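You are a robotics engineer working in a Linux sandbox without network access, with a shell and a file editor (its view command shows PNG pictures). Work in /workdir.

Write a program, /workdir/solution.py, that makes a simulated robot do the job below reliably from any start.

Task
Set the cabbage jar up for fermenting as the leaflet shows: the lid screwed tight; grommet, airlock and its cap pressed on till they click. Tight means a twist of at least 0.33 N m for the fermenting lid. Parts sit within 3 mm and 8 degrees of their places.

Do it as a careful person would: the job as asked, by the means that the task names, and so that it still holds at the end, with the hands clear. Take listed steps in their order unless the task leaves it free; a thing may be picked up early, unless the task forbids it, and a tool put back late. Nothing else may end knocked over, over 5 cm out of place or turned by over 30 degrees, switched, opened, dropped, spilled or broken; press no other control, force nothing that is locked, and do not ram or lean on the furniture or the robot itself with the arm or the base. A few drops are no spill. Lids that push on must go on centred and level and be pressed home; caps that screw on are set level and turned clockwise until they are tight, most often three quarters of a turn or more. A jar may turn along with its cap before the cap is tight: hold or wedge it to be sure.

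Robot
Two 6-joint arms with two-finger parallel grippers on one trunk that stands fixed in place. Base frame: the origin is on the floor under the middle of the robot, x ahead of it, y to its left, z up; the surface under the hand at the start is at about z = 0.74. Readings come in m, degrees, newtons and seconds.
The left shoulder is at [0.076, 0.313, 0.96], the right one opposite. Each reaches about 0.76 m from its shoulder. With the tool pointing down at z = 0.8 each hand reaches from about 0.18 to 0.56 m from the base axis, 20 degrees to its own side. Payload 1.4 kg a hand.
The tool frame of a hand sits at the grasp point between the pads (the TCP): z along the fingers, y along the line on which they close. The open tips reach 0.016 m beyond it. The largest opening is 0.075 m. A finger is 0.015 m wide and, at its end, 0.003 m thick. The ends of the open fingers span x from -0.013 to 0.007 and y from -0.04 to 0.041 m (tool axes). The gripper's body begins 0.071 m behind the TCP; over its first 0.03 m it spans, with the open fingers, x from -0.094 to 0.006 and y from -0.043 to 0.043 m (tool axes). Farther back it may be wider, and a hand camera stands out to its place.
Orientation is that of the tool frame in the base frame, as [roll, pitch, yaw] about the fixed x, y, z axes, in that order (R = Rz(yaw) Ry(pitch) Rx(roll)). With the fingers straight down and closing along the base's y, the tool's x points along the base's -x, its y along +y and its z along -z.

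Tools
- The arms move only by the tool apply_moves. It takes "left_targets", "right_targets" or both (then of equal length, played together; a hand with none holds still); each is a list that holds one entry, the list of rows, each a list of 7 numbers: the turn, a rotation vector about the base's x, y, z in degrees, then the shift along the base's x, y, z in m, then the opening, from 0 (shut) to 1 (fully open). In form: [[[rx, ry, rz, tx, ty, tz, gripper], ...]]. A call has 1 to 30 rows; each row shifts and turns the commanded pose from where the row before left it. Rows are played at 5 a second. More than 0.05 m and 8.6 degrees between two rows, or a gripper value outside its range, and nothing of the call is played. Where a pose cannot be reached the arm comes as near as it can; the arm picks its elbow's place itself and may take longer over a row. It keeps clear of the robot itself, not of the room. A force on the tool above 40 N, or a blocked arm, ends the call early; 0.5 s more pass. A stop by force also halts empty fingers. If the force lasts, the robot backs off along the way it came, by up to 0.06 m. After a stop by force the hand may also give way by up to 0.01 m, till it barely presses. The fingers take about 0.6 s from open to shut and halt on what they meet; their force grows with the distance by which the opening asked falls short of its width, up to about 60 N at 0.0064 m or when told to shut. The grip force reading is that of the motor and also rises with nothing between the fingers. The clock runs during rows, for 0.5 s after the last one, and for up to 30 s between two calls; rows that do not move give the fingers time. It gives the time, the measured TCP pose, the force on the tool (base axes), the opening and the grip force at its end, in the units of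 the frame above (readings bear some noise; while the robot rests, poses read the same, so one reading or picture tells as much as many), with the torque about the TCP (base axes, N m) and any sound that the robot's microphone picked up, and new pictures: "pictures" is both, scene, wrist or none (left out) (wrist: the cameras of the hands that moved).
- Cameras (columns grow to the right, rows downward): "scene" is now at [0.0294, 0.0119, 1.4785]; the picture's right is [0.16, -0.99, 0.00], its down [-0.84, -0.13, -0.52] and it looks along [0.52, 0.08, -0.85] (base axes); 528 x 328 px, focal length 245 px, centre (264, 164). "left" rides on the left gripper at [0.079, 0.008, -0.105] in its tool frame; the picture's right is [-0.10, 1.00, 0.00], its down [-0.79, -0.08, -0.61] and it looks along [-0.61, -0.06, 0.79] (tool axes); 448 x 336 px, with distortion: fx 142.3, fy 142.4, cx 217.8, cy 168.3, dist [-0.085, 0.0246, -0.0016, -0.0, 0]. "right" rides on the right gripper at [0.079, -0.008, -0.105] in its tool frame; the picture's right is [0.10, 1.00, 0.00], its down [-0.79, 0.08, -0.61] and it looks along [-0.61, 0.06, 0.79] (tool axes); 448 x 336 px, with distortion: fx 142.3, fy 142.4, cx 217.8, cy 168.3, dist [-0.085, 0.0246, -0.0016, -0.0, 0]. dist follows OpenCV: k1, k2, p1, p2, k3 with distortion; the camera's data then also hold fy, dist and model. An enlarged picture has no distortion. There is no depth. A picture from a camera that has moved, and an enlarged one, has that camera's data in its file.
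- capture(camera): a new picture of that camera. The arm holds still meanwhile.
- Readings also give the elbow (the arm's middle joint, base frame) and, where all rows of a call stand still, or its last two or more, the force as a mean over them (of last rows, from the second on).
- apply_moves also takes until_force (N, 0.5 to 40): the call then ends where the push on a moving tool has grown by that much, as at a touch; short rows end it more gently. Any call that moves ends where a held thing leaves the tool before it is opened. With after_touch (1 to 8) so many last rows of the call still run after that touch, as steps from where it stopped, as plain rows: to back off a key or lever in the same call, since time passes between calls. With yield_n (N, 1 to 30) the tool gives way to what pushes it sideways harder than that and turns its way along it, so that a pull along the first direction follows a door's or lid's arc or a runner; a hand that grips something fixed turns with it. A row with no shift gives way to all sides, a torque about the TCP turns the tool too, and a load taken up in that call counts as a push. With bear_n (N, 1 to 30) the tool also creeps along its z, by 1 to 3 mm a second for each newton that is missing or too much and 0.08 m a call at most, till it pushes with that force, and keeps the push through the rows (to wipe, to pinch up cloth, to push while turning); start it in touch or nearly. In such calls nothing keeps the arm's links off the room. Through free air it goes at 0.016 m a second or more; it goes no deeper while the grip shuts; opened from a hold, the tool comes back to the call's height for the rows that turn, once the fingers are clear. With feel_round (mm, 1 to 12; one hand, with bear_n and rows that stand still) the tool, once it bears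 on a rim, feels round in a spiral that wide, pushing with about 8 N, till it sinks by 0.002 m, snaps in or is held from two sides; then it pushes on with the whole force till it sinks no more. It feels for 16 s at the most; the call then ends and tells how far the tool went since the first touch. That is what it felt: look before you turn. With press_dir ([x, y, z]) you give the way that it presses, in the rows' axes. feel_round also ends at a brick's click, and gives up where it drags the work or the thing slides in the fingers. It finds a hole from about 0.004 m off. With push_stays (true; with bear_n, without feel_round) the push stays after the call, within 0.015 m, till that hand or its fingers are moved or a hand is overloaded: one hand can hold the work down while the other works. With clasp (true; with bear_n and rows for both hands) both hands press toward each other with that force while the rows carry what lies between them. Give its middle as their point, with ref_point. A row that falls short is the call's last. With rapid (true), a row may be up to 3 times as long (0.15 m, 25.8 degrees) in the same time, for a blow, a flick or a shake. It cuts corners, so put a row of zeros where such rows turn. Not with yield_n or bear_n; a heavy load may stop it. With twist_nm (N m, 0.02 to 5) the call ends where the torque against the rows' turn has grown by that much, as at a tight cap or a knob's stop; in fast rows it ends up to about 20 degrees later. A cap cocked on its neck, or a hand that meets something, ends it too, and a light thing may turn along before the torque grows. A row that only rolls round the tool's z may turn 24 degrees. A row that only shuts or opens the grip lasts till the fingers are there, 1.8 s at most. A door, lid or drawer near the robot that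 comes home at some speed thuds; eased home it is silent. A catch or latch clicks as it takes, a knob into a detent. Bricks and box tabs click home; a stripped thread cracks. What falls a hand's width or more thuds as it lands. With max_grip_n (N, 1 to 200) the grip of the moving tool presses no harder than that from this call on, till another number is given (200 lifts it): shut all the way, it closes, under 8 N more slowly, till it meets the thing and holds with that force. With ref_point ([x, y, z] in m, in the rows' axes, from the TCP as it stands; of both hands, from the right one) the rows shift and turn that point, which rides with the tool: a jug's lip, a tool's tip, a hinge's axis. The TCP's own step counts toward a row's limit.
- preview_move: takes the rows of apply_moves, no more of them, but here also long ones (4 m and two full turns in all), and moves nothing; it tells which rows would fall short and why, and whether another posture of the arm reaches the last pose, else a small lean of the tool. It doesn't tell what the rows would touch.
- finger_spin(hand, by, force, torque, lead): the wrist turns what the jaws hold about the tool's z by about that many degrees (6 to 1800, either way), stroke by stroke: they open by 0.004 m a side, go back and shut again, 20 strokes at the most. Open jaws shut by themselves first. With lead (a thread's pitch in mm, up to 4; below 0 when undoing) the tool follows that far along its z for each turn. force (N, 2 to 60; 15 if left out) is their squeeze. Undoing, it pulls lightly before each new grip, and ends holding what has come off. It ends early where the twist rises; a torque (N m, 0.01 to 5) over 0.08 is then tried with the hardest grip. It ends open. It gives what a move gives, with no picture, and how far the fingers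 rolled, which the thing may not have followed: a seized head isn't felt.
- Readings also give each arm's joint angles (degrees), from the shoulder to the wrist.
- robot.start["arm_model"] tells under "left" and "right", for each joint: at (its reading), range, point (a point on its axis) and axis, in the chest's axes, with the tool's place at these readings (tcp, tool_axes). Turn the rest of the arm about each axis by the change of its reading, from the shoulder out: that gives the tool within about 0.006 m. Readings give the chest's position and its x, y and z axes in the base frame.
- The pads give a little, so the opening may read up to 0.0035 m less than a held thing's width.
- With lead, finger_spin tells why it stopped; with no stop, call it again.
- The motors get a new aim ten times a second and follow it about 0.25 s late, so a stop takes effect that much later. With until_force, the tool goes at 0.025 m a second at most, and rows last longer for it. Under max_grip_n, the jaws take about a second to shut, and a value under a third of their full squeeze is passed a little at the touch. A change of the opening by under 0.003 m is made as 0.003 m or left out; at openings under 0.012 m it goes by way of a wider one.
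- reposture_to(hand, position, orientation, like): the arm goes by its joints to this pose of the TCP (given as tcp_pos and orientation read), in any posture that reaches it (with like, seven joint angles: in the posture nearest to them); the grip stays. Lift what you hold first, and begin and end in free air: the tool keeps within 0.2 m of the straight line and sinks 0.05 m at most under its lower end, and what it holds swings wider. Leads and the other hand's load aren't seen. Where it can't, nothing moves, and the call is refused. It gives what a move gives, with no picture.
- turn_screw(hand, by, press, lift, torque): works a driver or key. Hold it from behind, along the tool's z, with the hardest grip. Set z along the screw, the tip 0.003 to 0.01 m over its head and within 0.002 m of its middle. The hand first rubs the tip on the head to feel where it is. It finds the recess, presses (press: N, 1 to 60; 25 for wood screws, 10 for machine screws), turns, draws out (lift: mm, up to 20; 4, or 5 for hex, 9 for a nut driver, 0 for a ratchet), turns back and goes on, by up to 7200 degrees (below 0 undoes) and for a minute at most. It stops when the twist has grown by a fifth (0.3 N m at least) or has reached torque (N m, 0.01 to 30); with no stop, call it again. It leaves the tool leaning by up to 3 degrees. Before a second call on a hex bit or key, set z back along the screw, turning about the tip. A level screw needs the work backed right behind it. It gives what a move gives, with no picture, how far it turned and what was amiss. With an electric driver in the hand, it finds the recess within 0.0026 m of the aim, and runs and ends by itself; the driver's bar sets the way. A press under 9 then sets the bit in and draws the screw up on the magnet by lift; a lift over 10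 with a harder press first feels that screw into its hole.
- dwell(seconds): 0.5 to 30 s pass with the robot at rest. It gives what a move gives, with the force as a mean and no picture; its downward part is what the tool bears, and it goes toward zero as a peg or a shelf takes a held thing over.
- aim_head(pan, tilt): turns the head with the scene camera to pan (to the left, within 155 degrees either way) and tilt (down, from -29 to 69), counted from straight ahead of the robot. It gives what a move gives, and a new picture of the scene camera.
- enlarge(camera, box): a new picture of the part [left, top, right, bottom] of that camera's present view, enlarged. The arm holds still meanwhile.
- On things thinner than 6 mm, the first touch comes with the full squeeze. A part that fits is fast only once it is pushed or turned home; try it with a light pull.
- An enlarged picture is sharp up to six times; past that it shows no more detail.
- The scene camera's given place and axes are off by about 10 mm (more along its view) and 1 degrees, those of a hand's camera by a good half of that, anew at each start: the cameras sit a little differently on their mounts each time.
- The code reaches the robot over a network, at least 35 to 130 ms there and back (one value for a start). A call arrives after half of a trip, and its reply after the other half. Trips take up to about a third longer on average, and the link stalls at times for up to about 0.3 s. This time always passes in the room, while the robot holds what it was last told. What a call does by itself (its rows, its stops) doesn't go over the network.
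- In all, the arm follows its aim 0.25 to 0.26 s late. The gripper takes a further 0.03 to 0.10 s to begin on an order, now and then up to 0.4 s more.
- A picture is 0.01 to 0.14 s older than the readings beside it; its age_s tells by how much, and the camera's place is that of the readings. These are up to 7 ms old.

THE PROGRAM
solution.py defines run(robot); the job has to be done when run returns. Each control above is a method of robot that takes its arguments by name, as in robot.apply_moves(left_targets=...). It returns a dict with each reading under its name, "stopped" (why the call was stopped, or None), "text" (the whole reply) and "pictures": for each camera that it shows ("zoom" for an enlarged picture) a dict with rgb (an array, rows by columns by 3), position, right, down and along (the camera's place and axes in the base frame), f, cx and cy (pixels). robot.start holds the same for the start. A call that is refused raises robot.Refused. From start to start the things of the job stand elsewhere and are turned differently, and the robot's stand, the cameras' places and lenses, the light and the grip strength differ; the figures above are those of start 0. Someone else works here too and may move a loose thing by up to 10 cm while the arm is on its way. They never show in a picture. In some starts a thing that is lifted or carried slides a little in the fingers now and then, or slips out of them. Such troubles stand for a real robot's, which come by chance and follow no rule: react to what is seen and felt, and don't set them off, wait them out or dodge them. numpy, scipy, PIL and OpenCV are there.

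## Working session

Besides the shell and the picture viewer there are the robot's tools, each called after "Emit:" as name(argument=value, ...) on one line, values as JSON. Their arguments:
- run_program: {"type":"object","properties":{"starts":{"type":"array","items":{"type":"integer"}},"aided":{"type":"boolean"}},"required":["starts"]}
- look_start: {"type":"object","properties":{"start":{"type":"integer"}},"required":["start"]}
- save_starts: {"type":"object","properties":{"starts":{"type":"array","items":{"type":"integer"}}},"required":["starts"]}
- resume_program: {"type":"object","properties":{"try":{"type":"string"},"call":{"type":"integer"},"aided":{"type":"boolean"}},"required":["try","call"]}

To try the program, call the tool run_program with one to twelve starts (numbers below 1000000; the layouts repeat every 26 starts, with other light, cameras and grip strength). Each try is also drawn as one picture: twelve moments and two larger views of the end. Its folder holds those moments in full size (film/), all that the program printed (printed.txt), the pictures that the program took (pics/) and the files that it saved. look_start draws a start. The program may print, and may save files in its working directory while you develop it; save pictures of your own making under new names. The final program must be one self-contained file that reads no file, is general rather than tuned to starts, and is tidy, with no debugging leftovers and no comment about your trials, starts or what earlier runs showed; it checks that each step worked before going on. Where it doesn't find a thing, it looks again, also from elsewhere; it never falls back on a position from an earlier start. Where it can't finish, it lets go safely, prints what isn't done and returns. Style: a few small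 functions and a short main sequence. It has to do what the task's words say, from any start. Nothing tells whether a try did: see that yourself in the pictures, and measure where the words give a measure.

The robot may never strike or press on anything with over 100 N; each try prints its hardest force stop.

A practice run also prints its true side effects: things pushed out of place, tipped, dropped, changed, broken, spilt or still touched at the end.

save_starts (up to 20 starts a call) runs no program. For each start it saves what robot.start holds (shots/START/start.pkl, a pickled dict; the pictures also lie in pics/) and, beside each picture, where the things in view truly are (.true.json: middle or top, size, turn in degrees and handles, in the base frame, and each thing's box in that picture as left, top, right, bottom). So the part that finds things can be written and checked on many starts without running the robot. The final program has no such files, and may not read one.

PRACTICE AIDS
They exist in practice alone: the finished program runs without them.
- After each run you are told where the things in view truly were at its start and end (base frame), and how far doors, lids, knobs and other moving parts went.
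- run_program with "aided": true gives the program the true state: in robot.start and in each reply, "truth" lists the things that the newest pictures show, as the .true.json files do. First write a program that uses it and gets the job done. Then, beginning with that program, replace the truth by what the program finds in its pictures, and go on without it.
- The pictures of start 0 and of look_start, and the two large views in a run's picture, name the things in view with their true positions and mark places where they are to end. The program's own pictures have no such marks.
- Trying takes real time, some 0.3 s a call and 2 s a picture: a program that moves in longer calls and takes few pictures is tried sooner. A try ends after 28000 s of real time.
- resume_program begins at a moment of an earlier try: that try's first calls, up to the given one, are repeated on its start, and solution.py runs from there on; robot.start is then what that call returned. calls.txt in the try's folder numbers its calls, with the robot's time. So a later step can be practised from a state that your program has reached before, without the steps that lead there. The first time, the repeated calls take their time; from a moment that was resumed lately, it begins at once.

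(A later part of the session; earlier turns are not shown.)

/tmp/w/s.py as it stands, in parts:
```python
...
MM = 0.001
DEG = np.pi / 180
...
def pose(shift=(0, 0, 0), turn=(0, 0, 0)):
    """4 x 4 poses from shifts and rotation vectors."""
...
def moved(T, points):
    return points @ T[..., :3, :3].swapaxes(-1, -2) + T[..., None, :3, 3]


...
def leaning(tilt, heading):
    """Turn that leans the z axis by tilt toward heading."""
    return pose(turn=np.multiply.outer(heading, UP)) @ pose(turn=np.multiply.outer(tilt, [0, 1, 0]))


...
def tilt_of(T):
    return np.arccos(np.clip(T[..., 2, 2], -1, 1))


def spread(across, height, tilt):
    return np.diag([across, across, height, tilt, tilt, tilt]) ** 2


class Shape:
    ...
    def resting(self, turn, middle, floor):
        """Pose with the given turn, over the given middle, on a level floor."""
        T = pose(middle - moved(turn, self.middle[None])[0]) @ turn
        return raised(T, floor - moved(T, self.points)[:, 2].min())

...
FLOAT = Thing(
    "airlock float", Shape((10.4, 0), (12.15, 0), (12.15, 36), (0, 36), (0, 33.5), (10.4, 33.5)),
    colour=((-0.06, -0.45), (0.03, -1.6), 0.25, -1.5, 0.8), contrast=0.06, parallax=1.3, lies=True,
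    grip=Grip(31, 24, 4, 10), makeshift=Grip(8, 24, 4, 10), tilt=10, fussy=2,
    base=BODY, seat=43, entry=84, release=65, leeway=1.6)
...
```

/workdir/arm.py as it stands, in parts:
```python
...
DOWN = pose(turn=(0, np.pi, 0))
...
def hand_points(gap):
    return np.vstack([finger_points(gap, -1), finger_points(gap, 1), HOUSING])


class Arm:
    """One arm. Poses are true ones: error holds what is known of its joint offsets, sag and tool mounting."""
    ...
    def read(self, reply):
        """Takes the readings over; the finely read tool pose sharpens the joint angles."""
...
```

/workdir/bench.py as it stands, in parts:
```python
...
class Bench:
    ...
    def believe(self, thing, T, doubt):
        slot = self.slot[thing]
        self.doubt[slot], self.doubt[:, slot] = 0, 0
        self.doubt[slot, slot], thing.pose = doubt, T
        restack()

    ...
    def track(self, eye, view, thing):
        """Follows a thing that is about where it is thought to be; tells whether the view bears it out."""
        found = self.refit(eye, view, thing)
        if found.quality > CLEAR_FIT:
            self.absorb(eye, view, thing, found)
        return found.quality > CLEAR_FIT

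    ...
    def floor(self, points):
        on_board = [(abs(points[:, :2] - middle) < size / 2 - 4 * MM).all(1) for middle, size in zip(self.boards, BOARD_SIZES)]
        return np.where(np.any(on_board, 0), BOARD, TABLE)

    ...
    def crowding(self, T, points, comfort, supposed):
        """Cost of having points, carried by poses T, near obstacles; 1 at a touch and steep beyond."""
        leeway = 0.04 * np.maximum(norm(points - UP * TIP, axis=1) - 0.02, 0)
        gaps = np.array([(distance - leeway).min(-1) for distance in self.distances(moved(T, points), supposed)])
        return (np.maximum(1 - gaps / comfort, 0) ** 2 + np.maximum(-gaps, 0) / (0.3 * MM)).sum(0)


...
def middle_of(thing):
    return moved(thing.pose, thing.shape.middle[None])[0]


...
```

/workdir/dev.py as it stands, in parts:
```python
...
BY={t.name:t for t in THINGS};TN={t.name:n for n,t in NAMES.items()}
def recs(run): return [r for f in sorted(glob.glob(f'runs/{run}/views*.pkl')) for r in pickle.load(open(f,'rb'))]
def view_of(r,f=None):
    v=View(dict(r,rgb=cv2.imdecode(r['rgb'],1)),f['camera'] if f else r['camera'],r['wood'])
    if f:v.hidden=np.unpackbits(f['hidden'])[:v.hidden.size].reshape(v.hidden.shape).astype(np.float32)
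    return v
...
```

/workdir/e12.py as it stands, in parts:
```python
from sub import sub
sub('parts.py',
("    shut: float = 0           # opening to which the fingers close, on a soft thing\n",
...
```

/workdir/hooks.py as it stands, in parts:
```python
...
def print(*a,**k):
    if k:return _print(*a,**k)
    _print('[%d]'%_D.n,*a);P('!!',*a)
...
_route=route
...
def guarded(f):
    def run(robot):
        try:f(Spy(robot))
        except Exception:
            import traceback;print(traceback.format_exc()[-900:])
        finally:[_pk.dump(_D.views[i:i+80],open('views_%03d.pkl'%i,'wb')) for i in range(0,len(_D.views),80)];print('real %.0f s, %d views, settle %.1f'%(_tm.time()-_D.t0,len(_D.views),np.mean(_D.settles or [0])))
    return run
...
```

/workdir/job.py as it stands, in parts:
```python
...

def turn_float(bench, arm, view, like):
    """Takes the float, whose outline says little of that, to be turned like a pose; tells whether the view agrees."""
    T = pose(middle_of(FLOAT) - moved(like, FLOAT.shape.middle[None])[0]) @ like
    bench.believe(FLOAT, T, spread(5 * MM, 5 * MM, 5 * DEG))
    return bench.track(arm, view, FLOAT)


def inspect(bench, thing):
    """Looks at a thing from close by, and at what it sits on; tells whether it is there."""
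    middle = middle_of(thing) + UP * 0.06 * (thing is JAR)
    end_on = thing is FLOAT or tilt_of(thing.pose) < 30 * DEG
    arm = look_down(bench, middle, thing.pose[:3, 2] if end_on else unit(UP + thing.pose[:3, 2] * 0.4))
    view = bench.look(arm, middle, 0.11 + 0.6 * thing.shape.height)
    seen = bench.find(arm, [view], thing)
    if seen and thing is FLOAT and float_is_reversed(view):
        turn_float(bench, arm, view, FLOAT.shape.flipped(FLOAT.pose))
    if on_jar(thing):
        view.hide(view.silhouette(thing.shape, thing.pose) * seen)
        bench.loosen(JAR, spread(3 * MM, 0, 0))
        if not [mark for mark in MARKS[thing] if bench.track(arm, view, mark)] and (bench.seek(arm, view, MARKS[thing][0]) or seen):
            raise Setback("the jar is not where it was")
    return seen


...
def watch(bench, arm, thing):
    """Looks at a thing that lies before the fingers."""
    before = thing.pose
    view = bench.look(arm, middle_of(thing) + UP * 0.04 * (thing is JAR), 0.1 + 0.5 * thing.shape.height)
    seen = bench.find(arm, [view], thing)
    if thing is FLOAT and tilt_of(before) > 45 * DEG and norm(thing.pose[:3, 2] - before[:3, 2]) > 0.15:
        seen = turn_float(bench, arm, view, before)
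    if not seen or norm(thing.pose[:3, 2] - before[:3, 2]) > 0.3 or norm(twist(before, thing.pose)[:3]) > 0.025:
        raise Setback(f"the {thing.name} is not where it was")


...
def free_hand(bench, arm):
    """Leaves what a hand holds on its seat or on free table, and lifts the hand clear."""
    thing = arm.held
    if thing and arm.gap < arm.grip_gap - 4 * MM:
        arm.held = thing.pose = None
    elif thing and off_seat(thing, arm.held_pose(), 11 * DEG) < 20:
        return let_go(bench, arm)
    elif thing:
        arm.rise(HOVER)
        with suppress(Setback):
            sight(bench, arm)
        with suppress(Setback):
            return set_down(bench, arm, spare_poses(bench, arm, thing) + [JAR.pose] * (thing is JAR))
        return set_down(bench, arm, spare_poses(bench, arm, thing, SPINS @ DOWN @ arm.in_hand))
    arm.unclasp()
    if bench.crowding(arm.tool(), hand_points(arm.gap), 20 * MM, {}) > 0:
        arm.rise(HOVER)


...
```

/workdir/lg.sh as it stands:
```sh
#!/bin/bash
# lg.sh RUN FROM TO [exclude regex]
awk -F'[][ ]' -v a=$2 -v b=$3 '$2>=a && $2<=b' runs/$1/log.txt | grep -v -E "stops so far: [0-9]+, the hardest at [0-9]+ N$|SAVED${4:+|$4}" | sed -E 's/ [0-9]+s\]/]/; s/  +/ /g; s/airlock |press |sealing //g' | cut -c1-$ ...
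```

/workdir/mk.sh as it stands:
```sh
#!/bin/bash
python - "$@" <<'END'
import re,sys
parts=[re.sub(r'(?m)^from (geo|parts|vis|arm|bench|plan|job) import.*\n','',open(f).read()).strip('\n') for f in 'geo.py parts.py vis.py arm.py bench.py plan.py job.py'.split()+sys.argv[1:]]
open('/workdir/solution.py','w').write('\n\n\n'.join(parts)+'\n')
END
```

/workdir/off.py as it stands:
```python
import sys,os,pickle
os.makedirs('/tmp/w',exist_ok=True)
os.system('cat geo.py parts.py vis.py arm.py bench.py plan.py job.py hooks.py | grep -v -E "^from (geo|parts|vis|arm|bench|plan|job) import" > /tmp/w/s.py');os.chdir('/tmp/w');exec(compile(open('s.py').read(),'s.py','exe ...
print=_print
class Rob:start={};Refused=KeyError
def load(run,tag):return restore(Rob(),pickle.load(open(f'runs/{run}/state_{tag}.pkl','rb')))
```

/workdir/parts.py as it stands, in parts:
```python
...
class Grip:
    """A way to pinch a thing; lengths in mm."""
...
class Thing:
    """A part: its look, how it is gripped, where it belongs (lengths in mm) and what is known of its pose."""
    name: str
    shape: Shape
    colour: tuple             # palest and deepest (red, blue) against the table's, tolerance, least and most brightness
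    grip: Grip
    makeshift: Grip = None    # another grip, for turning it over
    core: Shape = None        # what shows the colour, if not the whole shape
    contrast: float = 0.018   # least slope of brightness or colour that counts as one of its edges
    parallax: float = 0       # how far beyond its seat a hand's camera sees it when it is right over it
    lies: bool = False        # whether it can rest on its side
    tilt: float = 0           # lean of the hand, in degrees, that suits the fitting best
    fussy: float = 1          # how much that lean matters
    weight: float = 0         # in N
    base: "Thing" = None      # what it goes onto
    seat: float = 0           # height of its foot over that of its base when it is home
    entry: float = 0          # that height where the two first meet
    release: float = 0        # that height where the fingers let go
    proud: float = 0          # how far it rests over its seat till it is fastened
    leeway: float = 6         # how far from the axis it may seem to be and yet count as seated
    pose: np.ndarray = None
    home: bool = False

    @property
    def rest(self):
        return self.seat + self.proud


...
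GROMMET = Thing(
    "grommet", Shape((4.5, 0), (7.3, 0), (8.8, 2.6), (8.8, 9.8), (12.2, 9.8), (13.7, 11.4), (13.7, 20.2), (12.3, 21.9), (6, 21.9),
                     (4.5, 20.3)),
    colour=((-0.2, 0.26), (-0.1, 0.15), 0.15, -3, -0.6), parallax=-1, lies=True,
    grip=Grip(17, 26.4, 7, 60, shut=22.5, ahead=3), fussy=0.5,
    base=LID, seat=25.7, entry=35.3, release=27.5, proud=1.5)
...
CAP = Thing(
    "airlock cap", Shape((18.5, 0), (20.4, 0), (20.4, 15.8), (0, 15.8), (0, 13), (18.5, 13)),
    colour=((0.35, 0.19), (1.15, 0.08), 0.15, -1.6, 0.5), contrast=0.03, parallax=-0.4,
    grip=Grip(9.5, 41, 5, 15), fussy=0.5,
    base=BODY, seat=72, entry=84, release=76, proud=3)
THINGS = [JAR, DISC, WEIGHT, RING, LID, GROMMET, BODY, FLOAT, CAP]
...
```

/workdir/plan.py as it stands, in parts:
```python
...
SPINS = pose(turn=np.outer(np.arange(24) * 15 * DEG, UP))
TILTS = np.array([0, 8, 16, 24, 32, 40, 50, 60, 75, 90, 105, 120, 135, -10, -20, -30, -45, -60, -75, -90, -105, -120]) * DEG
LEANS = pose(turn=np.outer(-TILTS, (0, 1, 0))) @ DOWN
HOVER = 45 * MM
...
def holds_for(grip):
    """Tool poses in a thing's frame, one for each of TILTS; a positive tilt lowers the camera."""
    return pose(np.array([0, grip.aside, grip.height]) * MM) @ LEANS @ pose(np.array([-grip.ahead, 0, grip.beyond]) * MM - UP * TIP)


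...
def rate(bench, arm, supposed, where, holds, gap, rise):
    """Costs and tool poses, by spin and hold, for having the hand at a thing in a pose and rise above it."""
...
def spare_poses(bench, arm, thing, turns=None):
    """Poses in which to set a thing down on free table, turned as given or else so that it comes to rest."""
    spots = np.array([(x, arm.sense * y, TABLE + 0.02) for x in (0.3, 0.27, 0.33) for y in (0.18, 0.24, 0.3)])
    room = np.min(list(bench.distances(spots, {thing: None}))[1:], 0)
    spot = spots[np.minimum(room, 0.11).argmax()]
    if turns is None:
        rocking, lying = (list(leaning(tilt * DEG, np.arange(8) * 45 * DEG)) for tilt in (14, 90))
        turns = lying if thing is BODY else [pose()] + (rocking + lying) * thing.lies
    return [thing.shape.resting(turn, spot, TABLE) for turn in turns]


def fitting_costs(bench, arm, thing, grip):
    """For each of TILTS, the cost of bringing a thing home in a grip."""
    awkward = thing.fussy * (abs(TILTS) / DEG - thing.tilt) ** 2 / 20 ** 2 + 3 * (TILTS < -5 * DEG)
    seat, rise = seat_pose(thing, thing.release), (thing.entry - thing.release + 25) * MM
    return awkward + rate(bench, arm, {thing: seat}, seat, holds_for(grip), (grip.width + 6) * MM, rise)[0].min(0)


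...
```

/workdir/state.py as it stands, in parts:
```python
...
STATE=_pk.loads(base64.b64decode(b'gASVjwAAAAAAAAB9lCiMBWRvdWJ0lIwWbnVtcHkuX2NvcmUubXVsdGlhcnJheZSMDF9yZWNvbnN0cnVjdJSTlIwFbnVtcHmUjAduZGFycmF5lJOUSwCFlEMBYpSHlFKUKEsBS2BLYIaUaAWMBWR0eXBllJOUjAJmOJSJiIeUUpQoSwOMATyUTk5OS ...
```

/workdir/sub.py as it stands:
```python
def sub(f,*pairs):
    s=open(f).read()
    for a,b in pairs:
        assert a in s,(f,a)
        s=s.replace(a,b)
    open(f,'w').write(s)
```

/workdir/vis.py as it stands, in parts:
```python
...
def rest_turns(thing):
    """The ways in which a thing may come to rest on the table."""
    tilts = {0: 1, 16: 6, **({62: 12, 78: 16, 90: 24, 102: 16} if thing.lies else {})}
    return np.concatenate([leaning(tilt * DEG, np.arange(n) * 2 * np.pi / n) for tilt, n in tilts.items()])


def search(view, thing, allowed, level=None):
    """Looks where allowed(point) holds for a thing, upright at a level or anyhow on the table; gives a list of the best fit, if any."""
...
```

View /workdir/pics/a.png

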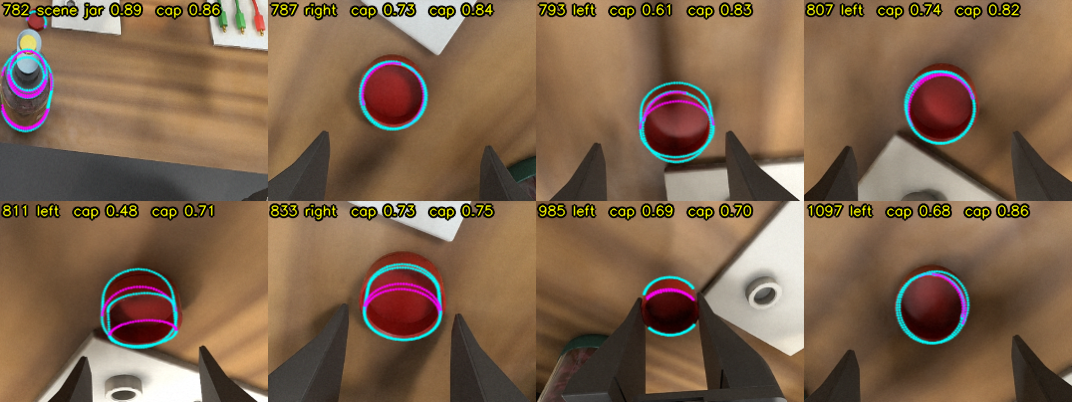

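```bash
cd /workdir && cat dev.py | cut -c1-300; grep -n "def look" -A3 hooks.py | cut -c180-520; nproc
```

```text
from vis import *
import dataclasses,json,pickle,glob
from PIL import Image
np.set_printoptions(precision=2,suppress=True,linewidth=200)
NAMES=dict(zip(['cabbage jar','press disc','stoneware weight','sealing ring','fermenting lid','rubber grommet','airlock body','airlock float','airlock cap'],THINGS))
def load(f):
    c=json.load(open(f[:-4]+'.json'));c['rgb']=np.array(Image.open(f).convert('RGB'));return c
def draw(view,items,k=2):
    im=cv2.resize(view.rgb,None,fx=k,fy=k,interpolation=cv2.INTER_CUBIC)
    for shape,T in items:
        try:e=Edges(view,dataclasses.replace(WEIGHT,shape=shape),T,2)
        except OutOfSight:continue
        for u,w in zip(e.pixels,e.weight): cv2.circle(im,tuple(np.round(((u+.5)*k-.5)*16).astype(int)),6*k,(0,255,255) if w==1 else (255,0,255),-1,cv2.LINE_AA,4)
    return im
def crop(v,sh,T,size=200,k=3,text=''):
    im=draw(v,[(sh,T)],k);mid=moved(T,sh.middle[None])[0];u=np.clip((v.pixels(mid)*k).astype(int),0,v.size*k)
    h=min(599,int(np.hypot(sh.radius,sh.height/2)*v.scale(mid)*1.2*k))
    im=cv2.resize(np.pad(im,((600,600),(600,600),(0,0)))[u[1]+600-h:u[1]+600+h,u[0]+600-h:u[0]+600+h],(size,size),interpolation=cv2.INTER_AREA)
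    cv2.putText(im,text,(2,12),0,0.4,(255,255,0),1,cv2.LINE_AA);return im
def grid(ims,n,out='pics/a.png'):
    ims=list(ims)+[ims[0]*0]*(-len(ims)%n)
    Image.fromarray(np.vstack([np.hstack(ims[i:i+n]) for i in range(0,len(ims),n)])).save(out)
BY={t.name:t for t in THINGS};TN={t.name:n for n,t in NAMES.items()}
def recs(run): return [r for f in sorted(glob.glob(f'runs/{run}/views*.pkl')) for r in pickle.load(open(f,'rb'))]
def view_of(r,f=None):
    v=View(dict(r,rgb=cv2.imdecode(r['rgb'],1)),f['camera'] if f else r['camera'],r['wood'])
    if f:v.hidden=np.unpackbits(f['hidden'])[:v.hidden.size].reshape(v.hidden.shape).astype(np.float32)
    return v
def shot(r,k=1.5,like=None):
    v=view_of(r);im=cv2.resize(v.rgb if like is None else (v.likeness(like.colour)[...,None]*[255,255,255]).astype(np.uint8),None,fx=k,fy=k,interpolation=cv2.INTER_CUBIC);txt='%d %s '%(r['n'],r['side'])
    for f in r['fits']:
        if f['pose'] is None:continue
        v=view_of(r,f);txt+='%s %.2f '%(f['name'][-4:],f['q'])
        try:e=Edges(v,BY[f['name']],f['pose'],2)
        except OutOfSight:continue
        for u,w in zip(e.pixels,e.weight): cv2.circle(im,tuple(np.round(((u+.5)*k-.5)*16).astype(int)),11,(0,255,255) if w==1 else (255,0,255),-1,cv2.LINE_AA,4)
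    im=cv2.resize(im,(int(448*k),int(336*k)),interpolation=cv2.INTER_AREA)
    for c,t in(((0,0,0),3),((255,255,0),1)):cv2.putText(im,txt,(2,14),0,0.45,c,t,cv2.LINE_AA)
    return im

ruth=dict(_D.truth),fits=[],
things=[(t.pose,t.home) for t in THINGS]);_D.views.append(v.rec);return v

2
```

```bash
cd /workdir && python - <<'END'
from sub import sub
sub('parts.py',("    home: bool = False\n","    home: bool = False\n    fell: bool = False        # whether it has slipped from the fingers, and so may lie any way up\n"))
sub('vis.py',("""    tilts = {0: 1, 16: 6, **({62: 12, 78: 16, 90: 24, 102: 16} if thing.lies else {})}
    return np.concatenate([leaning(tilt * DEG, np.arange(n) * 2 * np.pi / n) for tilt, n in tilts.items()])""",
"""    tilts = [(0, 1), (16, 6)] + [(62, 12), (78, 16), (90, 24), (102, 16)] * thing.lies + [(164, 6), (180, 1)] * thing.fell
    return np.concatenate([leaning(tilt * DEG, np.arange(n) * 2 * np.pi / n) for tilt, n in tilts])"""))
END
cat > t58.py <<'END'
import sys
from dev import *
th=BY[sys.argv[1]];th.lies=th.fell=True
for run in sorted(sum([glob.glob('runs/'+g) for g in sys.argv[2:]],[])):
    out=[]
    for r in recs(run[5:]):
        f=[f for f in r['fits'] if f['name']==th.name];t=r['truth'].get(TN[th.name])
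        if r['side']=='scene' or not f or r['held'] or t['centre'][2]>0.8:continue
        for x,(p,h) in zip(THINGS,r['things']):x.pose,x.home=p,h
        v=view_of(r,f[0]);g=search(v,th,lambda p:True)
        out.append('%d:%.0f/%.0f q%.2f'%(r['n'],tilt_of(g[0].pose)/DEG,t['tilt'],g[0].quality) if g else 'none')
    print(run[5:],*out,flush=True)
END
python t58.py 'airlock cap' '046_start10[0-5]'
```

```text
046_start100 658:2/0 q0.85 662:1/0 q0.82 664:1/0 q0.79
046_start101 609:16/23 q0.94 613:22/23 q0.66 615:158/23 q0.60 643:1/0 q0.74 647:0/0 q0.70 649:1/0 q0.67 675:1/0 q0.74 679:1/0 q0.71 681:0/0 q0.71 707:2/0 q0.74 711:1/0 q0.69 713:0/0 q0.67 739:2/0 q0.74 745:1/0 q0.66 747:2/0 q0.68
046_start102 943:2/0 q0.94 947:1/0 q0.92 949:1/0 q0.91
046_start103 698:10/12 q0.77 702:11/12 q0.70 704:12/12 q0.67
046_start104 727:2/0 q0.86 731:1/0 q0.93 733:0/0 q0.92
046_start105 758:1/0 q0.90 762:1/0 q0.92 764:1/0 q0.93 787:180/180 q0.74 793:178/180 q0.69 807:157/180 q0.74 811:178/180 q0.64 827:178/180 q0.72 831:109/180 q0.66 833:175/180 q0.70 856:177/180 q0.67 862:98/180 q0.73 877:175/180 q0.69 881:175/180 q0.59 896:149/180 q0.76 901:174/180 q0.67 903:173/180 q0.72 920:178/180 q0.65 926:178/180 q0.63 941:156/180 q0.72 945:17/180 q0.78 947:177/180 q0.70 974:171/180 q0.74 978:171/180 q0.70 980:172/180 q0.65 1083:178/180 q0.70 1097:178/180 q0.70 1101:175/180 q0.64 1103:179/180 q0.71 1118:178/180 q0.70 1123:165/180 q0.79 1137:177/180 q0.70 1142:179/180 q0.68 1157:176/180 q0.73 1166:104/180 q0.73 1168:77/104 q0.85 1184:179/180 q0.69 1188:179/180 q0.61
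```

```bash
cd /workdir && python - <<'END'
from sub import sub
sub('vis.py',("[(62, 12), (78, 16), (90, 24), (102, 16)] * thing.lies + [(164, 6), (180, 1)] * thing.fell","[(62, 12), (78, 16), (90, 24), (102, 16)] * thing.lies + [(164, 6), (180, 1)] * thing.tumbled"))
sub('parts.py',("    fell: bool = False        # whether it has slipped from the fingers, and so may lie any way up\n","    tumbled: bool = False     # whether it is small and has fallen, and so may be upside down\n"),
("# whether it can rest on its side","# whether it may rest on its side"),
("grip=Grip(9.5, 41, 5, 15), fussy","grip=Grip(9.5, 41, 5, 15), makeshift=Grip(5, 41, 5, 15), fussy"))
sub('job.py',("""        arm.held = thing.pose = None
""","""        arm.held = thing.pose = None
        if thing in (GROMMET, CAP):
            thing.lies = thing.tumbled = True
"""))
END
cat > t59.py <<'END'
exec(open('off.py').read())
Arm.is_barred=lambda *a:False
for th,tag in((CAP,'cap'),(GROMMET,'grommet')):
  b=load('046_start105',tag);th.lies=th.tumbled=True
  for xy in((0.375,0.03),(0.3,0.16),(0.45,-0.13),(0.33,-0.12)):
    p=np.r_[xy,0];th.pose=th.shape.resting(leaning(np.pi,0),p,b.floor(p[None])[0]);s=''
    for i in range(4):
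        try:arm,T,g,sp=_route(b,th)
        except Setback as e:s+=str(e);break
        h=inv(th.pose)@T
        s+='| %s %.0f g%.0f/%.0f crowd %.1f -> %s'%(arm.side[0],np.degrees(np.arctan2(-h[2,0],-h[2,2])),g.height,g.beyond,b.crowding(T,hand_points(g.gap),9*MM,{}),None if sp is None else round(tilt_of(sp)/DEG))
        if sp is None:break
        th.pose=sp
    print(th.name,xy,s,flush=True)
END
python t59.py
```

```text
airlock cap (0.375, 0.03) no hand can get there
airlock cap (0.3, 0.16) no hand can get there
airlock cap (0.45, -0.13) no hand can get there
airlock cap (0.33, -0.12) no hand can get there
grommet (0.375, 0.03) no hand can get there
grommet (0.3, 0.16) no hand can get there
grommet (0.45, -0.13) no hand can get there
grommet (0.33, -0.12) no hand can get there
```

```bash
cd /workdir && cat > t60.py <<'END'
exec(open('off.py').read())
np.set_printoptions(precision=0)
TILTS=np.array([105,120,127,135,142,150,160,-120,-128,-135,-142,-150])*DEG;LEANS=pose(turn=np.outer(-TILTS,(0,1,0)))@DOWN
print(TILTS/DEG)
for th,tag,gs in((CAP,'cap',[Grip(5,41,5,15),Grip(4,41,3,15)]),(GROMMET,'grommet',[GROMMET.grip,Grip(6,17.6,5,30)])):
  b=load('046_start105',tag);th.lies=th.tumbled=True;arm=b.arms[0]
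  p=np.r_[0.3,0.16,0];th.pose=th.shape.resting(leaning(np.pi,0),p,b.floor(p[None])[0]);s=''
  for g in gs:
    print(th.name,g.height,'pick',rate(b,arm,{},th.pose,holds_for(g),g.gap,HOVER)[0].min(0))
    sp=spare_poses(b,arm,th)[9:]
    print('  down',np.min([rate(b,arm,{th:s},s,holds_for(g),g.gap,HOVER)[0].min(0) for s in sp],0))
END
python t60.py
```

```text
[ 105.  120.  127.  135.  142.  150.  160. -120. -128. -135. -142. -150.]
airlock cap 5 pick [523. 284. 177.  70.  21.   1.   1. 194.  43.   2.   2.   2.]
  down [  1.   1.   1.   2.   8. 113. 226.   0.   2.  34.  85. 196.]
airlock cap 4 pick [506. 265. 159.  60.  11.   0.   0. 176.  34.   2.   2.   1.]
  down [  1.   1.   1.   2.   4. 104. 222.   0.   1.  29.  78. 187.]
grommet 17 pick [632. 378. 262. 137.  56.  21.  18. 232.  61.   8.   9.  10.]
  down [  1.   2.   2.   2.  28. 155. 370.   1.  24.  74. 169. 290.]
grommet 6 pick [465. 235. 133.  50.   2.   1.   1. 150.  24.   2.   2.   2.]
  down [  2.   2.   2.   3.  33. 168. 431.   1.  12.  60. 138. 256.]
```

```bash
cd /workdir && python - <<'END'
from sub import sub
sub('plan.py',("120, 135, -10,","120, 132, 143, -10,"),("-105, -120])","-105, -120, -132])"),
("(thing.entry - thing.release + 25) * MM","(thing.entry - thing.release + 42) * MM"))
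sub('parts.py',("makeshift=Grip(5, 41, 5, 15)","makeshift=Grip(4, 41, 3, 15)"),("shut=22.5, ahead=3), fussy","shut=22.5, ahead=3), makeshift=Grip(6, 17.6, 5, 60, shut=14), fussy"))
END
python t59.py
```

```text
airlock cap (0.375, 0.03) | r -132 g4/3 crowd 0.7 -> 90| r -90 g10/5 crowd 0.1 -> 90| r 50 g10/5 crowd 0.9 -> None
airlock cap (0.3, 0.16) | r -132 g4/3 crowd 0.7 -> 90| r -90 g10/5 crowd 0.1 -> 90| r 50 g10/5 crowd 0.9 -> None
airlock cap (0.45, -0.13) | r -132 g4/3 crowd 0.2 -> 90| r -90 g10/5 crowd 0.1 -> 90| r 50 g10/5 crowd 0.9 -> None
airlock cap (0.33, -0.12) | r -132 g4/3 crowd 0.7 -> 90| r -90 g10/5 crowd 0.1 -> 90| r 50 g10/5 crowd 0.9 -> None
grommet (0.375, 0.03) no hand can get there
grommet (0.3, 0.16) no hand can get there
grommet (0.45, -0.13) no hand can get there
Still running in the background as job /tmp/bash_jobs.1000/18e8a4a96c30 (pid 7446).
```

```bash
cd /workdir && kill -- -$(cat /tmp/bash_jobs.1000/18e8a4a96c30/pid); cat > t60.py <<'END'
exec(open('off.py').read())
import time
np.set_printoptions(precision=0)
print(TILTS/DEG)
th=GROMMET;b=load('046_start105','grommet');th.lies=th.tumbled=True;arm=b.arms[0];g=th.makeshift
p=np.r_[0.3,0.16,0];th.pose=th.shape.resting(leaning(np.pi,0),p,b.floor(p[None])[0]);s=''
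print('pick',rate(b,arm,{},th.pose,holds_for(g),g.gap,HOVER)[0].min(0))
print('fit',fitting_costs(b,arm,th,th.grip))
sp=spare_poses(b,arm,th)
for w in (g,th.grip):
  for s in (sp[0],sp[1],sp[5],sp[9],sp[13]):
    t=time.time();print(round(tilt_of(s)/DEG),rate(b,arm,{th:s},s,holds_for(w),w.gap,HOVER)[0].min(0).clip(0,99),'%.1fs'%(time.time()-t))
END
python t60.py
```

```text
[   0.    8.   16.   24.   32.   40.   50.   60.   75.   90.  105.  120.  132.  143.  -10.  -20.  -30.  -45.  -60.  -75.  -90. -105. -120. -132.]
pick [1000. 1000. 1000. 1000. 1000. 1000. 1000. 1000. 1000.  734.  465.  235.   71.    2. 1000. 1000. 1000. 1000. 1000. 1000. 1000.  561.  150.    3.]
fit [   2.    1.    2.    2.    3.    3.    5.    7.   11. 1010. 1014. 1018. 1022. 1026.    5.    7.   10.   14.   21.   29. 1013. 1017. 1021. 1025.]
0 [ 2.  2.  4.  5.  6.  7. 41. 99. 99. 99. 99. 99. 99. 99.  2.  4.  5. 99. 99. 99. 99. 99. 99. 99.] 0.3s
14 [ 2.  2.  2.  2.  4.  6.  8. 13. 99. 99. 99. 99. 99. 99.  2.  5. 11. 18. 99. 99. 99. 99. 99. 99.] 0.3s
14 [ 3.  5.  7.  9. 12. 24. 42. 99. 99. 99. 99. 99. 99. 99.  2.  2.  2. 15. 99. 99. 99. 99. 99. 99.] 0.3s
90 [99. 99. 99. 99. 99. 99. 38.  1.  1.  1.  2.  5. 10. 86. 99. 99. 99. 99. 99. 99. 99. 99. 99. 99.] 0.2s
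90 [99. 99. 99. 99. 99. 99. 99. 99. 99. 99. 99. 99. 99. 99. 99. 99. 99. 10.  5.  2.  1.  1.  1. 39.] 0.2s
0 [ 0.  0.  1.  1.  1.  2.  3. 99. 99. 99. 99. 99. 99. 99.  0.  0.  0. 59. 99. 99. 99. 99. 99. 99.] 0.3s
14 [ 0.  0.  0.  0.  1.  1.  3. 10. 99. 99. 99. 99. 99. 99.  0.  1.  2. 12. 91. 99. 99. 99. 99. 99.] 0.3s
14 [ 1.  3.  3.  3.  3.  3.  4. 99. 99. 99. 99. 99. 99. 99.  0.  0.  0.  1. 98. 99. 99. 99. 99. 99.] 0.3s
90 [99. 99. 99. 99. 99. 99. 39.  1.  1.  0.  1.  4.  8. 80. 99. 99. 99. 99. 99. 99. 99. 99. 99. 99.] 0.2s
90 [99. 99. 99. 99. 99. 99. 99. 99. 99. 99. 99. 99. 99. 99. 99. 99. 99. 11.  5.  1.  0.  1.  1. 55.] 0.2s
```

```bash
cd /workdir && python - <<'END'
from sub import sub
sub('plan.py',("""        rocking, lying = (list(leaning(tilt * DEG, np.arange(8) * 45 * DEG)) for tilt in (14, 90))
""","""        upside_down = tilt_of(thing.pose) > 140 * DEG
        rocking, lying = (list(leaning(tilt * DEG, np.arange(8) * 45 * DEG)) for tilt in (14, 96 if upside_down else 90))
"""))
sub('t59.py',("(0.375,0.03),(0.3,0.16),(0.45,-0.13),(0.33,-0.12)","(0.375,0.03),(0.3,0.16)"))
END
python t59.py; grep -n "" runs/046_start105/calls.txt | sed -n '768,775p' | cut -c1-150; ls *.sh; cat res.sh 2>/dev/null
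```

```text
airlock cap (0.375, 0.03) | r -132 g4/3 crowd 0.7 -> 96| r -90 g10/5 crowd 0.1 -> 90| r 50 g10/5 crowd 0.9 -> None
airlock cap (0.3, 0.16) | r -132 g4/3 crowd 0.7 -> 96| r -90 g10/5 crowd 0.1 -> 90| r 50 g10/5 crowd 0.9 -> None
grommet (0.375, 0.03) | r -132 g6/5 crowd 0.8 -> 96| r 90 g17/7 crowd 0.2 -> 90| r 60 g17/7 crowd 0.5 -> 14| r 8 g17/7 crowd 0.1 -> None
grommet (0.3, 0.16) | r -132 g6/5 crowd 1.0 -> 96| r 90 g17/7 crowd 0.2 -> 90| r 60 g17/7 crowd 0.5 -> 14| r 8 g17/7 crowd 0.1 -> None
768:768 1315.0 s apply_moves
769:769 1315.2 s enlarge
770:770 1315.5 s preview_move
771:771 1319.2 s apply_moves
772:772 1320.0 s reposture_to
773:773 1321.9 s apply_moves
774:774 1323.9 s apply_moves
775:775 1329.6 s apply_moves
lg.sh
mk.sh
st.sh
```

```bash
cd /workdir && cat st.sh
```

```text
#!/bin/bash
python - "$1" "$2" <<'P'
import sys,base64,glob,pickle
d=open(glob.glob(f'runs/{sys.argv[1]}')[0]+f'/state_{sys.argv[2]}.pkl','rb').read()
open('state.py','w').write('import base64\nSTATE=_pk.loads(base64.b64decode(%r))\n'%base64.b64encode(d));print('call',pickle.loads(d)['n'])
P
```

```bash
cd /workdir && ./st.sh 046_start105 cap && cat > r.py <<'END'
CALL=772;CAP.lies=CAP.tumbled=True;STATE['things'][8]['pose']=None
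run=guarded(resumed)
END
./mk.sh hooks.py state.py r.py && python -c "import solution"; rm -f log.txt lags.txt
```

```text
call 744
```

Emit:
resume_program(try="046_start105", call=772, aided=true)

```text
start 105: the program ran to its end; ended at 2136 s after 343 calls; force stops 0; side effects: none; picture: runs/047_start105/film.png
truly, at the start (base frame, m): cabbage jar middle [0.446, 0.048, 0.811], turned 17.0 degrees; press disc middle [0.39, 0.163, 0.767], turned -76.0 degrees; stoneware weight middle [0.556, 0.151, 0.764], turned -73.0 degrees; sealing ring middle [0.447, 0.26, 0.76], turned -90.0 degrees; airlock float middle [0.404, -0.1, 0.766], turned 53.0 degrees; fermenting lid middle [0.56, 0.309, 0.766], turned -73.0 degrees; rubber grommet middle [0.582, -0.147, 0.759], turned -54.0 degrees; airlock body middle [0.483, -0.216, 0.757], turned -91.0 degrees; airlock cap middle [0.462, -0.155, 0.756], turned -90.0 degrees; black hose plug middle [0.438, 0.533, 0.756], turned -37.0 degrees; black hose plug middle [0.438, 0.571, 0.756], turned 36.0 degrees; red hose plug middle [0.438, -0.491, 0.756], turned 5.0 degrees; green hose plug middle [0.438, -0.451, 0.756], turned -15.0 degrees; red hose plug middle [0.438, -0.529, 0.756], turned -19.0 degrees; green hose plug middle [0.438, -0.413, 0.756], turned 10.0 degrees; yellow hose plug middle [0.438, 0.609, 0.756], turned -13.0 degrees
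truly, at the end (base frame, m): cabbage jar middle [0.256, 0.002, 0.811], turned -17.0 degrees; press disc middle [0.257, 0.0, 0.86], turned -114.0 degrees; sealing ring middle [0.256, 0.002, 0.881], turned -73.0 degrees; airlock float middle [0.257, 0.003, 0.959], turned 79.0 degrees; fermenting lid middle [0.256, 0.002, 0.886], turned -146.0 degrees; rubber grommet middle [0.256, 0.002, 0.905], turned -6.0 degrees; airlock body middle [0.256, 0.002, 0.94], turned -116.0 degrees; airlock cap middle [0.256, 0.002, 0.978], turned -94.0 degrees; green hose plug middle [0.438, -0.413, 0.756], turned 10.0 degrees; green hose plug middle [0.438, -0.451, 0.756], turned -15.0 degrees; red hose plug middle [0.438, -0.491, 0.756], turned 5.0 degrees; black hose plug middle [0.438, 0.533, 0.756], turned -37.0 degrees; red hose plug middle [0.438, -0.529, 0.756], turned -19.0 degrees; yellow hose plug middle [0.438, 0.609, 0.756], turned -13.0 degrees; yellow hose plug middle [0.438, 0.647, 0.756], turned 13.0 degrees; jar weight board middle [0.502, 0.22, 0.748], turned -90.0 degrees
[931] airlock cap: the airlock cap is not where it was
[950] airlock cap: the airlock cap is not where it was
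[969] airlock cap: the airlock cap is not where it was
[988] airlock cap: the airlock cap is not where it was
[1007] airlock cap: the airlock cap is not where it was
[1115] real 2284 s, 107 views, settle 1.9
```

```bash
cd /workdir && W=130 ./lg.sh 047_start105 740 1200 "push|see .* (lid|body)|!!|gap 55" | head -70
```

```text
[774] ## cap disc [ 1.0 -2.0] foot 100 tilt 0 weight [ 1.0 -1.0] foot 104 tilt 0 jar [0.256, 0.002, 0.811]
[784] see scene cap q 0.86 step 0.0 err [-12.3 6.8 0.7] tilt 2.1/180
[788] see right cap q 0.71 step 18.1 err [-3.5 7.2 0.8] tilt 178.0/180
[789] route cap left tilt -132 grip 4 3 q [ 37.4 35.6 127.3 -31.8 72.6 -17.7] spare [-0.7 -0.7 -0.1] 46.4s
[793] see left cap q 0.62 step 4.3 err [-3.3 2.7 0.5] tilt 179.4/180
[795] see left cap q 0.67 step 0.2 err [-3.2 2.6 0.4] tilt 179.8/180
[799] grasp left cap gap 40.6
[801] sight cap q 0.71 0.70 moved [-1.5 0.0 -0.1] 0.8 deg tilt 179.3
[818] see scene cap q 0.60 step 17.0 err [-7.0 2.8 -0.6] tilt 90.0/90
[822] see left cap q 0.68 step 19.8 err [-1.2 2.0 -0.8] tilt 92.7/90
[823] route cap left tilt 90 grip 9.5 5 q [ 39.1 31.3 118.9 44.3 93.0 -94.8] spare [ 0.7 -0.7 0.0] 19.4s
[826] see left cap q 0.65 step 2.3 err [-1.7 4.3 -0.5] tilt 93.2/90
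[828] see left cap q 0.64 step 18.5 err [-16.5 11.0 -0.1] tilt 91.8/90
[830] grasp left cap gap 40.8
[832] sight cap q 0.83 0.84 moved [-0.3 -0.1 1.4] 1.7 deg tilt 90.4
[838] MOVED cap [0.315, 0.17, 0.762] [0.334, 0.149, 0.748]
[849] see scene cap q 0.73 step 48.2 err [-1.0 4.2 2.3] tilt 172.7/180
[853] see left cap q 0.72 step 5.8 err [-7.0 6.8 1.3] tilt 178.2/180
[854] route cap right tilt -132 grip 4 3 q [ 47.5 69.2 52.1 55.2 42.2 -83.0] spare [-0.7 0.7 -0.1] 49.8s
[859] see right cap q 0.70 step 0.6 err [-6.6 7.1 1.0] tilt 178.6/180
[861] see right cap q 0.71 step 3.7 err [-3.0 8.5 0.9] tilt 178.1/180
[866] grasp right cap gap 40.6
[867] MOVED cap [0.334, 0.149, 0.748] [0.333, 0.147, 0.782]
[868] sight cap q 0.71 0.70 moved [-0.8 0.0 1.3] 0.4 deg tilt 179.2
[890] see right cap q 0.72 step 15.0 err [ 4.7 3.6 -1.2] tilt 93.5/91
[891] route cap right tilt -90 grip 9.5 5 q [ 19.6 22.3 131.2 26.7 93.4 70.3] spare [ 0.7 -0.7 0.0] 21.9s
[895] see right cap q 0.59 step 6.3 err [ 0.4 -1.1 -0.7] tilt 92.8/91
[897] see right cap q 0.50 step 6.3 err [-5.2 1.9 -0.4] tilt 90.9/91
[901] grasp right cap gap 40.9
[903] sight cap q 0.38 0.38 moved [-0.9 0.0 1.4] 2.2 deg tilt 88.9
[926] see right cap q 0.60 step 0.6 err [-2.5 3.8 0.1] tilt 88.0/88
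[927] route cap right tilt 50 grip 9.5 5 q [ 1.4 48.8 107.0 52.1 63.9 48.5] spare None 21.0s
[931] see right cap q 0.66 step 15.1 err [-0.6 7.6 2.6] tilt 87.8/88
[931] grasp right cap gap 54.9
[941] see scene cap q 0.69 step 14.3 err [-2.0 3.5 0.6] tilt 88.2/88
[945] see right cap q 0.60 step 0.8 err [-1.1 3.6 0.1] tilt 87.5/88
[946] route cap right tilt 50 grip 9.5 5 q [ 0.8 47.7 108.7 50.1 62.6 47.6] spare None 22.5s
[950] see right cap q 0.62 step 14.7 err [0.2 7.0 2.0] tilt 88.4/88
[950] grasp right cap gap 54.9
[960] see scene cap q 0.73 step 14.5 err [-1.1 3.6 0.6] tilt 88.1/88
[964] see right cap q 0.60 step 0.6 err [-0.5 3.7 0.3] tilt 87.4/88
[965] route cap right tilt 50 grip 9.5 5 q [ 1.0 47.9 108.0 51.0 62.8 47.9] spare None 18.2s
[969] see right cap q 0.63 step 12.4 err [-1.1 8.3 1.8] tilt 87.5/88
[969] grasp right cap gap 54.9
[979] see scene cap q 0.75 step 12.4 err [-0.7 3.7 0.7] tilt 87.7/88
[983] see right cap q 0.59 step 0.9 err [0.1 3.4 0.3] tilt 87.1/88
[984] route cap right tilt 50 grip 9.5 5 q [ 0.8 47.6 108.4 50.7 62.8 48.0] spare None 18.4s
[988] see right cap q 0.66 step 13.7 err [-0.0 6.5 1.8] tilt 88.8/88
[988] grasp right cap gap 54.9
[998] see scene cap q 0.74 step 13.9 err [-0.2 3.6 0.7] tilt 87.6/88
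[1002] see right cap q 0.60 step 1.0 err [0.7 3.5 0.2] tilt 87.0/88
[1003] route cap right tilt 50 grip 9.5 5 q [ 1.1 47.8 107.7 51.4 63.2 48.4] spare None 50.6s
[1007] see right cap q 0.63 step 12.7 err [-0.9 6.4 1.8] tilt 88.6/88
[1007] grasp right cap gap 54.9
[1017] see scene cap q 0.75 step 13.0 err [0.3 3.6 0.7] tilt 87.6/88
[1021] see right cap q 0.59 step 0.4 err [0.6 3.9 0.5] tilt 87.3/88
[1022] route cap right tilt -90 grip 4 3 q [ 37.5 31.6 119.0 45.1 93.9 -88.1] spare [-0.0 -1.0 0.0] 50.0s
[1025] see right cap q 0.56 step 0.8 err [1.0 4.4 0.8] tilt 87.4/88
[1027] see right cap q 0.53 step 1.1 err [1.0 3.4 1.2] tilt 87.1/88
[1029] grasp right cap gap 40.6
[1031] sight cap q 0.58 0.58 moved [-0.2 0.0 -0.4] 0.6 deg tilt 87.6
[1052] see right cap q 0.56 step 1.7 err [ 4.4 3.9 -0.5] tilt 89.3/90
[1053] route cap right tilt 60 grip 9.5 5 q [ -2.3 32.7 132.5 32.0 62.0 94.6] spare None 17.9s
[1057] see right cap q 0.73 step 0.2 err [ 4.4 3.9 -0.7] tilt 89.5/90
[1059] see right cap q 0.71 step 0.2 err [ 4.2 4.1 -0.8] tilt 89.7/90
[1062] grasp right cap gap 40.4
[1064] sight cap q 0.84 0.83 moved [-0.1 -0.0 0.8] 1.2 deg tilt 88.6
[1068] sight cap q 0.64 0.82 0.92 moved [11.1 0.4 2.6] 8.0 deg tilt 8.6 off [ -5.8 -3.0 105.3] TRUE rel [-4.0 0.0] foot 264 tilt 8
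[1072] sight cap q 0.84 0.83 0.88 moved [-0.3 -0.1 0.8] 0.2 deg tilt 2.5 off [-1.4 0.3 95.6] TRUE rel [-2.0 -1.0] foot 254 tilt 3
[1075] sight cap q 0.86 0.86 0.92 moved [-0.7 -0.1 0.0] 2.6 deg tilt 3.6 off [-0.9 -0.1 88.9] TRUE rel [-1.0 -2.0] foot 246 tilt 1
```

```bash
cd /workdir && python - <<'END'
from sub import sub
sub('job.py',('''def turn_float(bench, arm, view, like):
    """Takes the float, whose outline says little of that, to be turned like a pose; tells whether the view agrees."""
    T = pose(middle_of(FLOAT) - moved(like, FLOAT.shape.middle[None])[0]) @ like
    bench.believe(FLOAT, T, spread(5 * MM, 5 * MM, 5 * DEG))
    return bench.track(arm, view, FLOAT)
''','''def turn_like(bench, arm, view, thing, like):
    """Takes a thing, whose outline says little of that, to be turned like a pose; tells whether the view agrees."""
    T = pose(middle_of(thing) - moved(like, thing.shape.middle[None])[0]) @ like
    bench.believe(thing, T, spread(5 * MM, 5 * MM, 5 * DEG))
    return bench.track(arm, view, thing)
'''),("turn_float(bench, arm, view, FLOAT.shape","turn_like(bench, arm, view, FLOAT, FLOAT.shape"),
("if thing is FLOAT and tilt_of(before)","if thing in (FLOAT, CAP) and tilt_of(before)"),("turn_float(bench, arm, view, before)","turn_like(bench, arm, view, thing, before)"))
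END
./mk.sh hooks.py && python -c "import solution"; rm -f log.txt lags.txt
```

```text
(no output)
```

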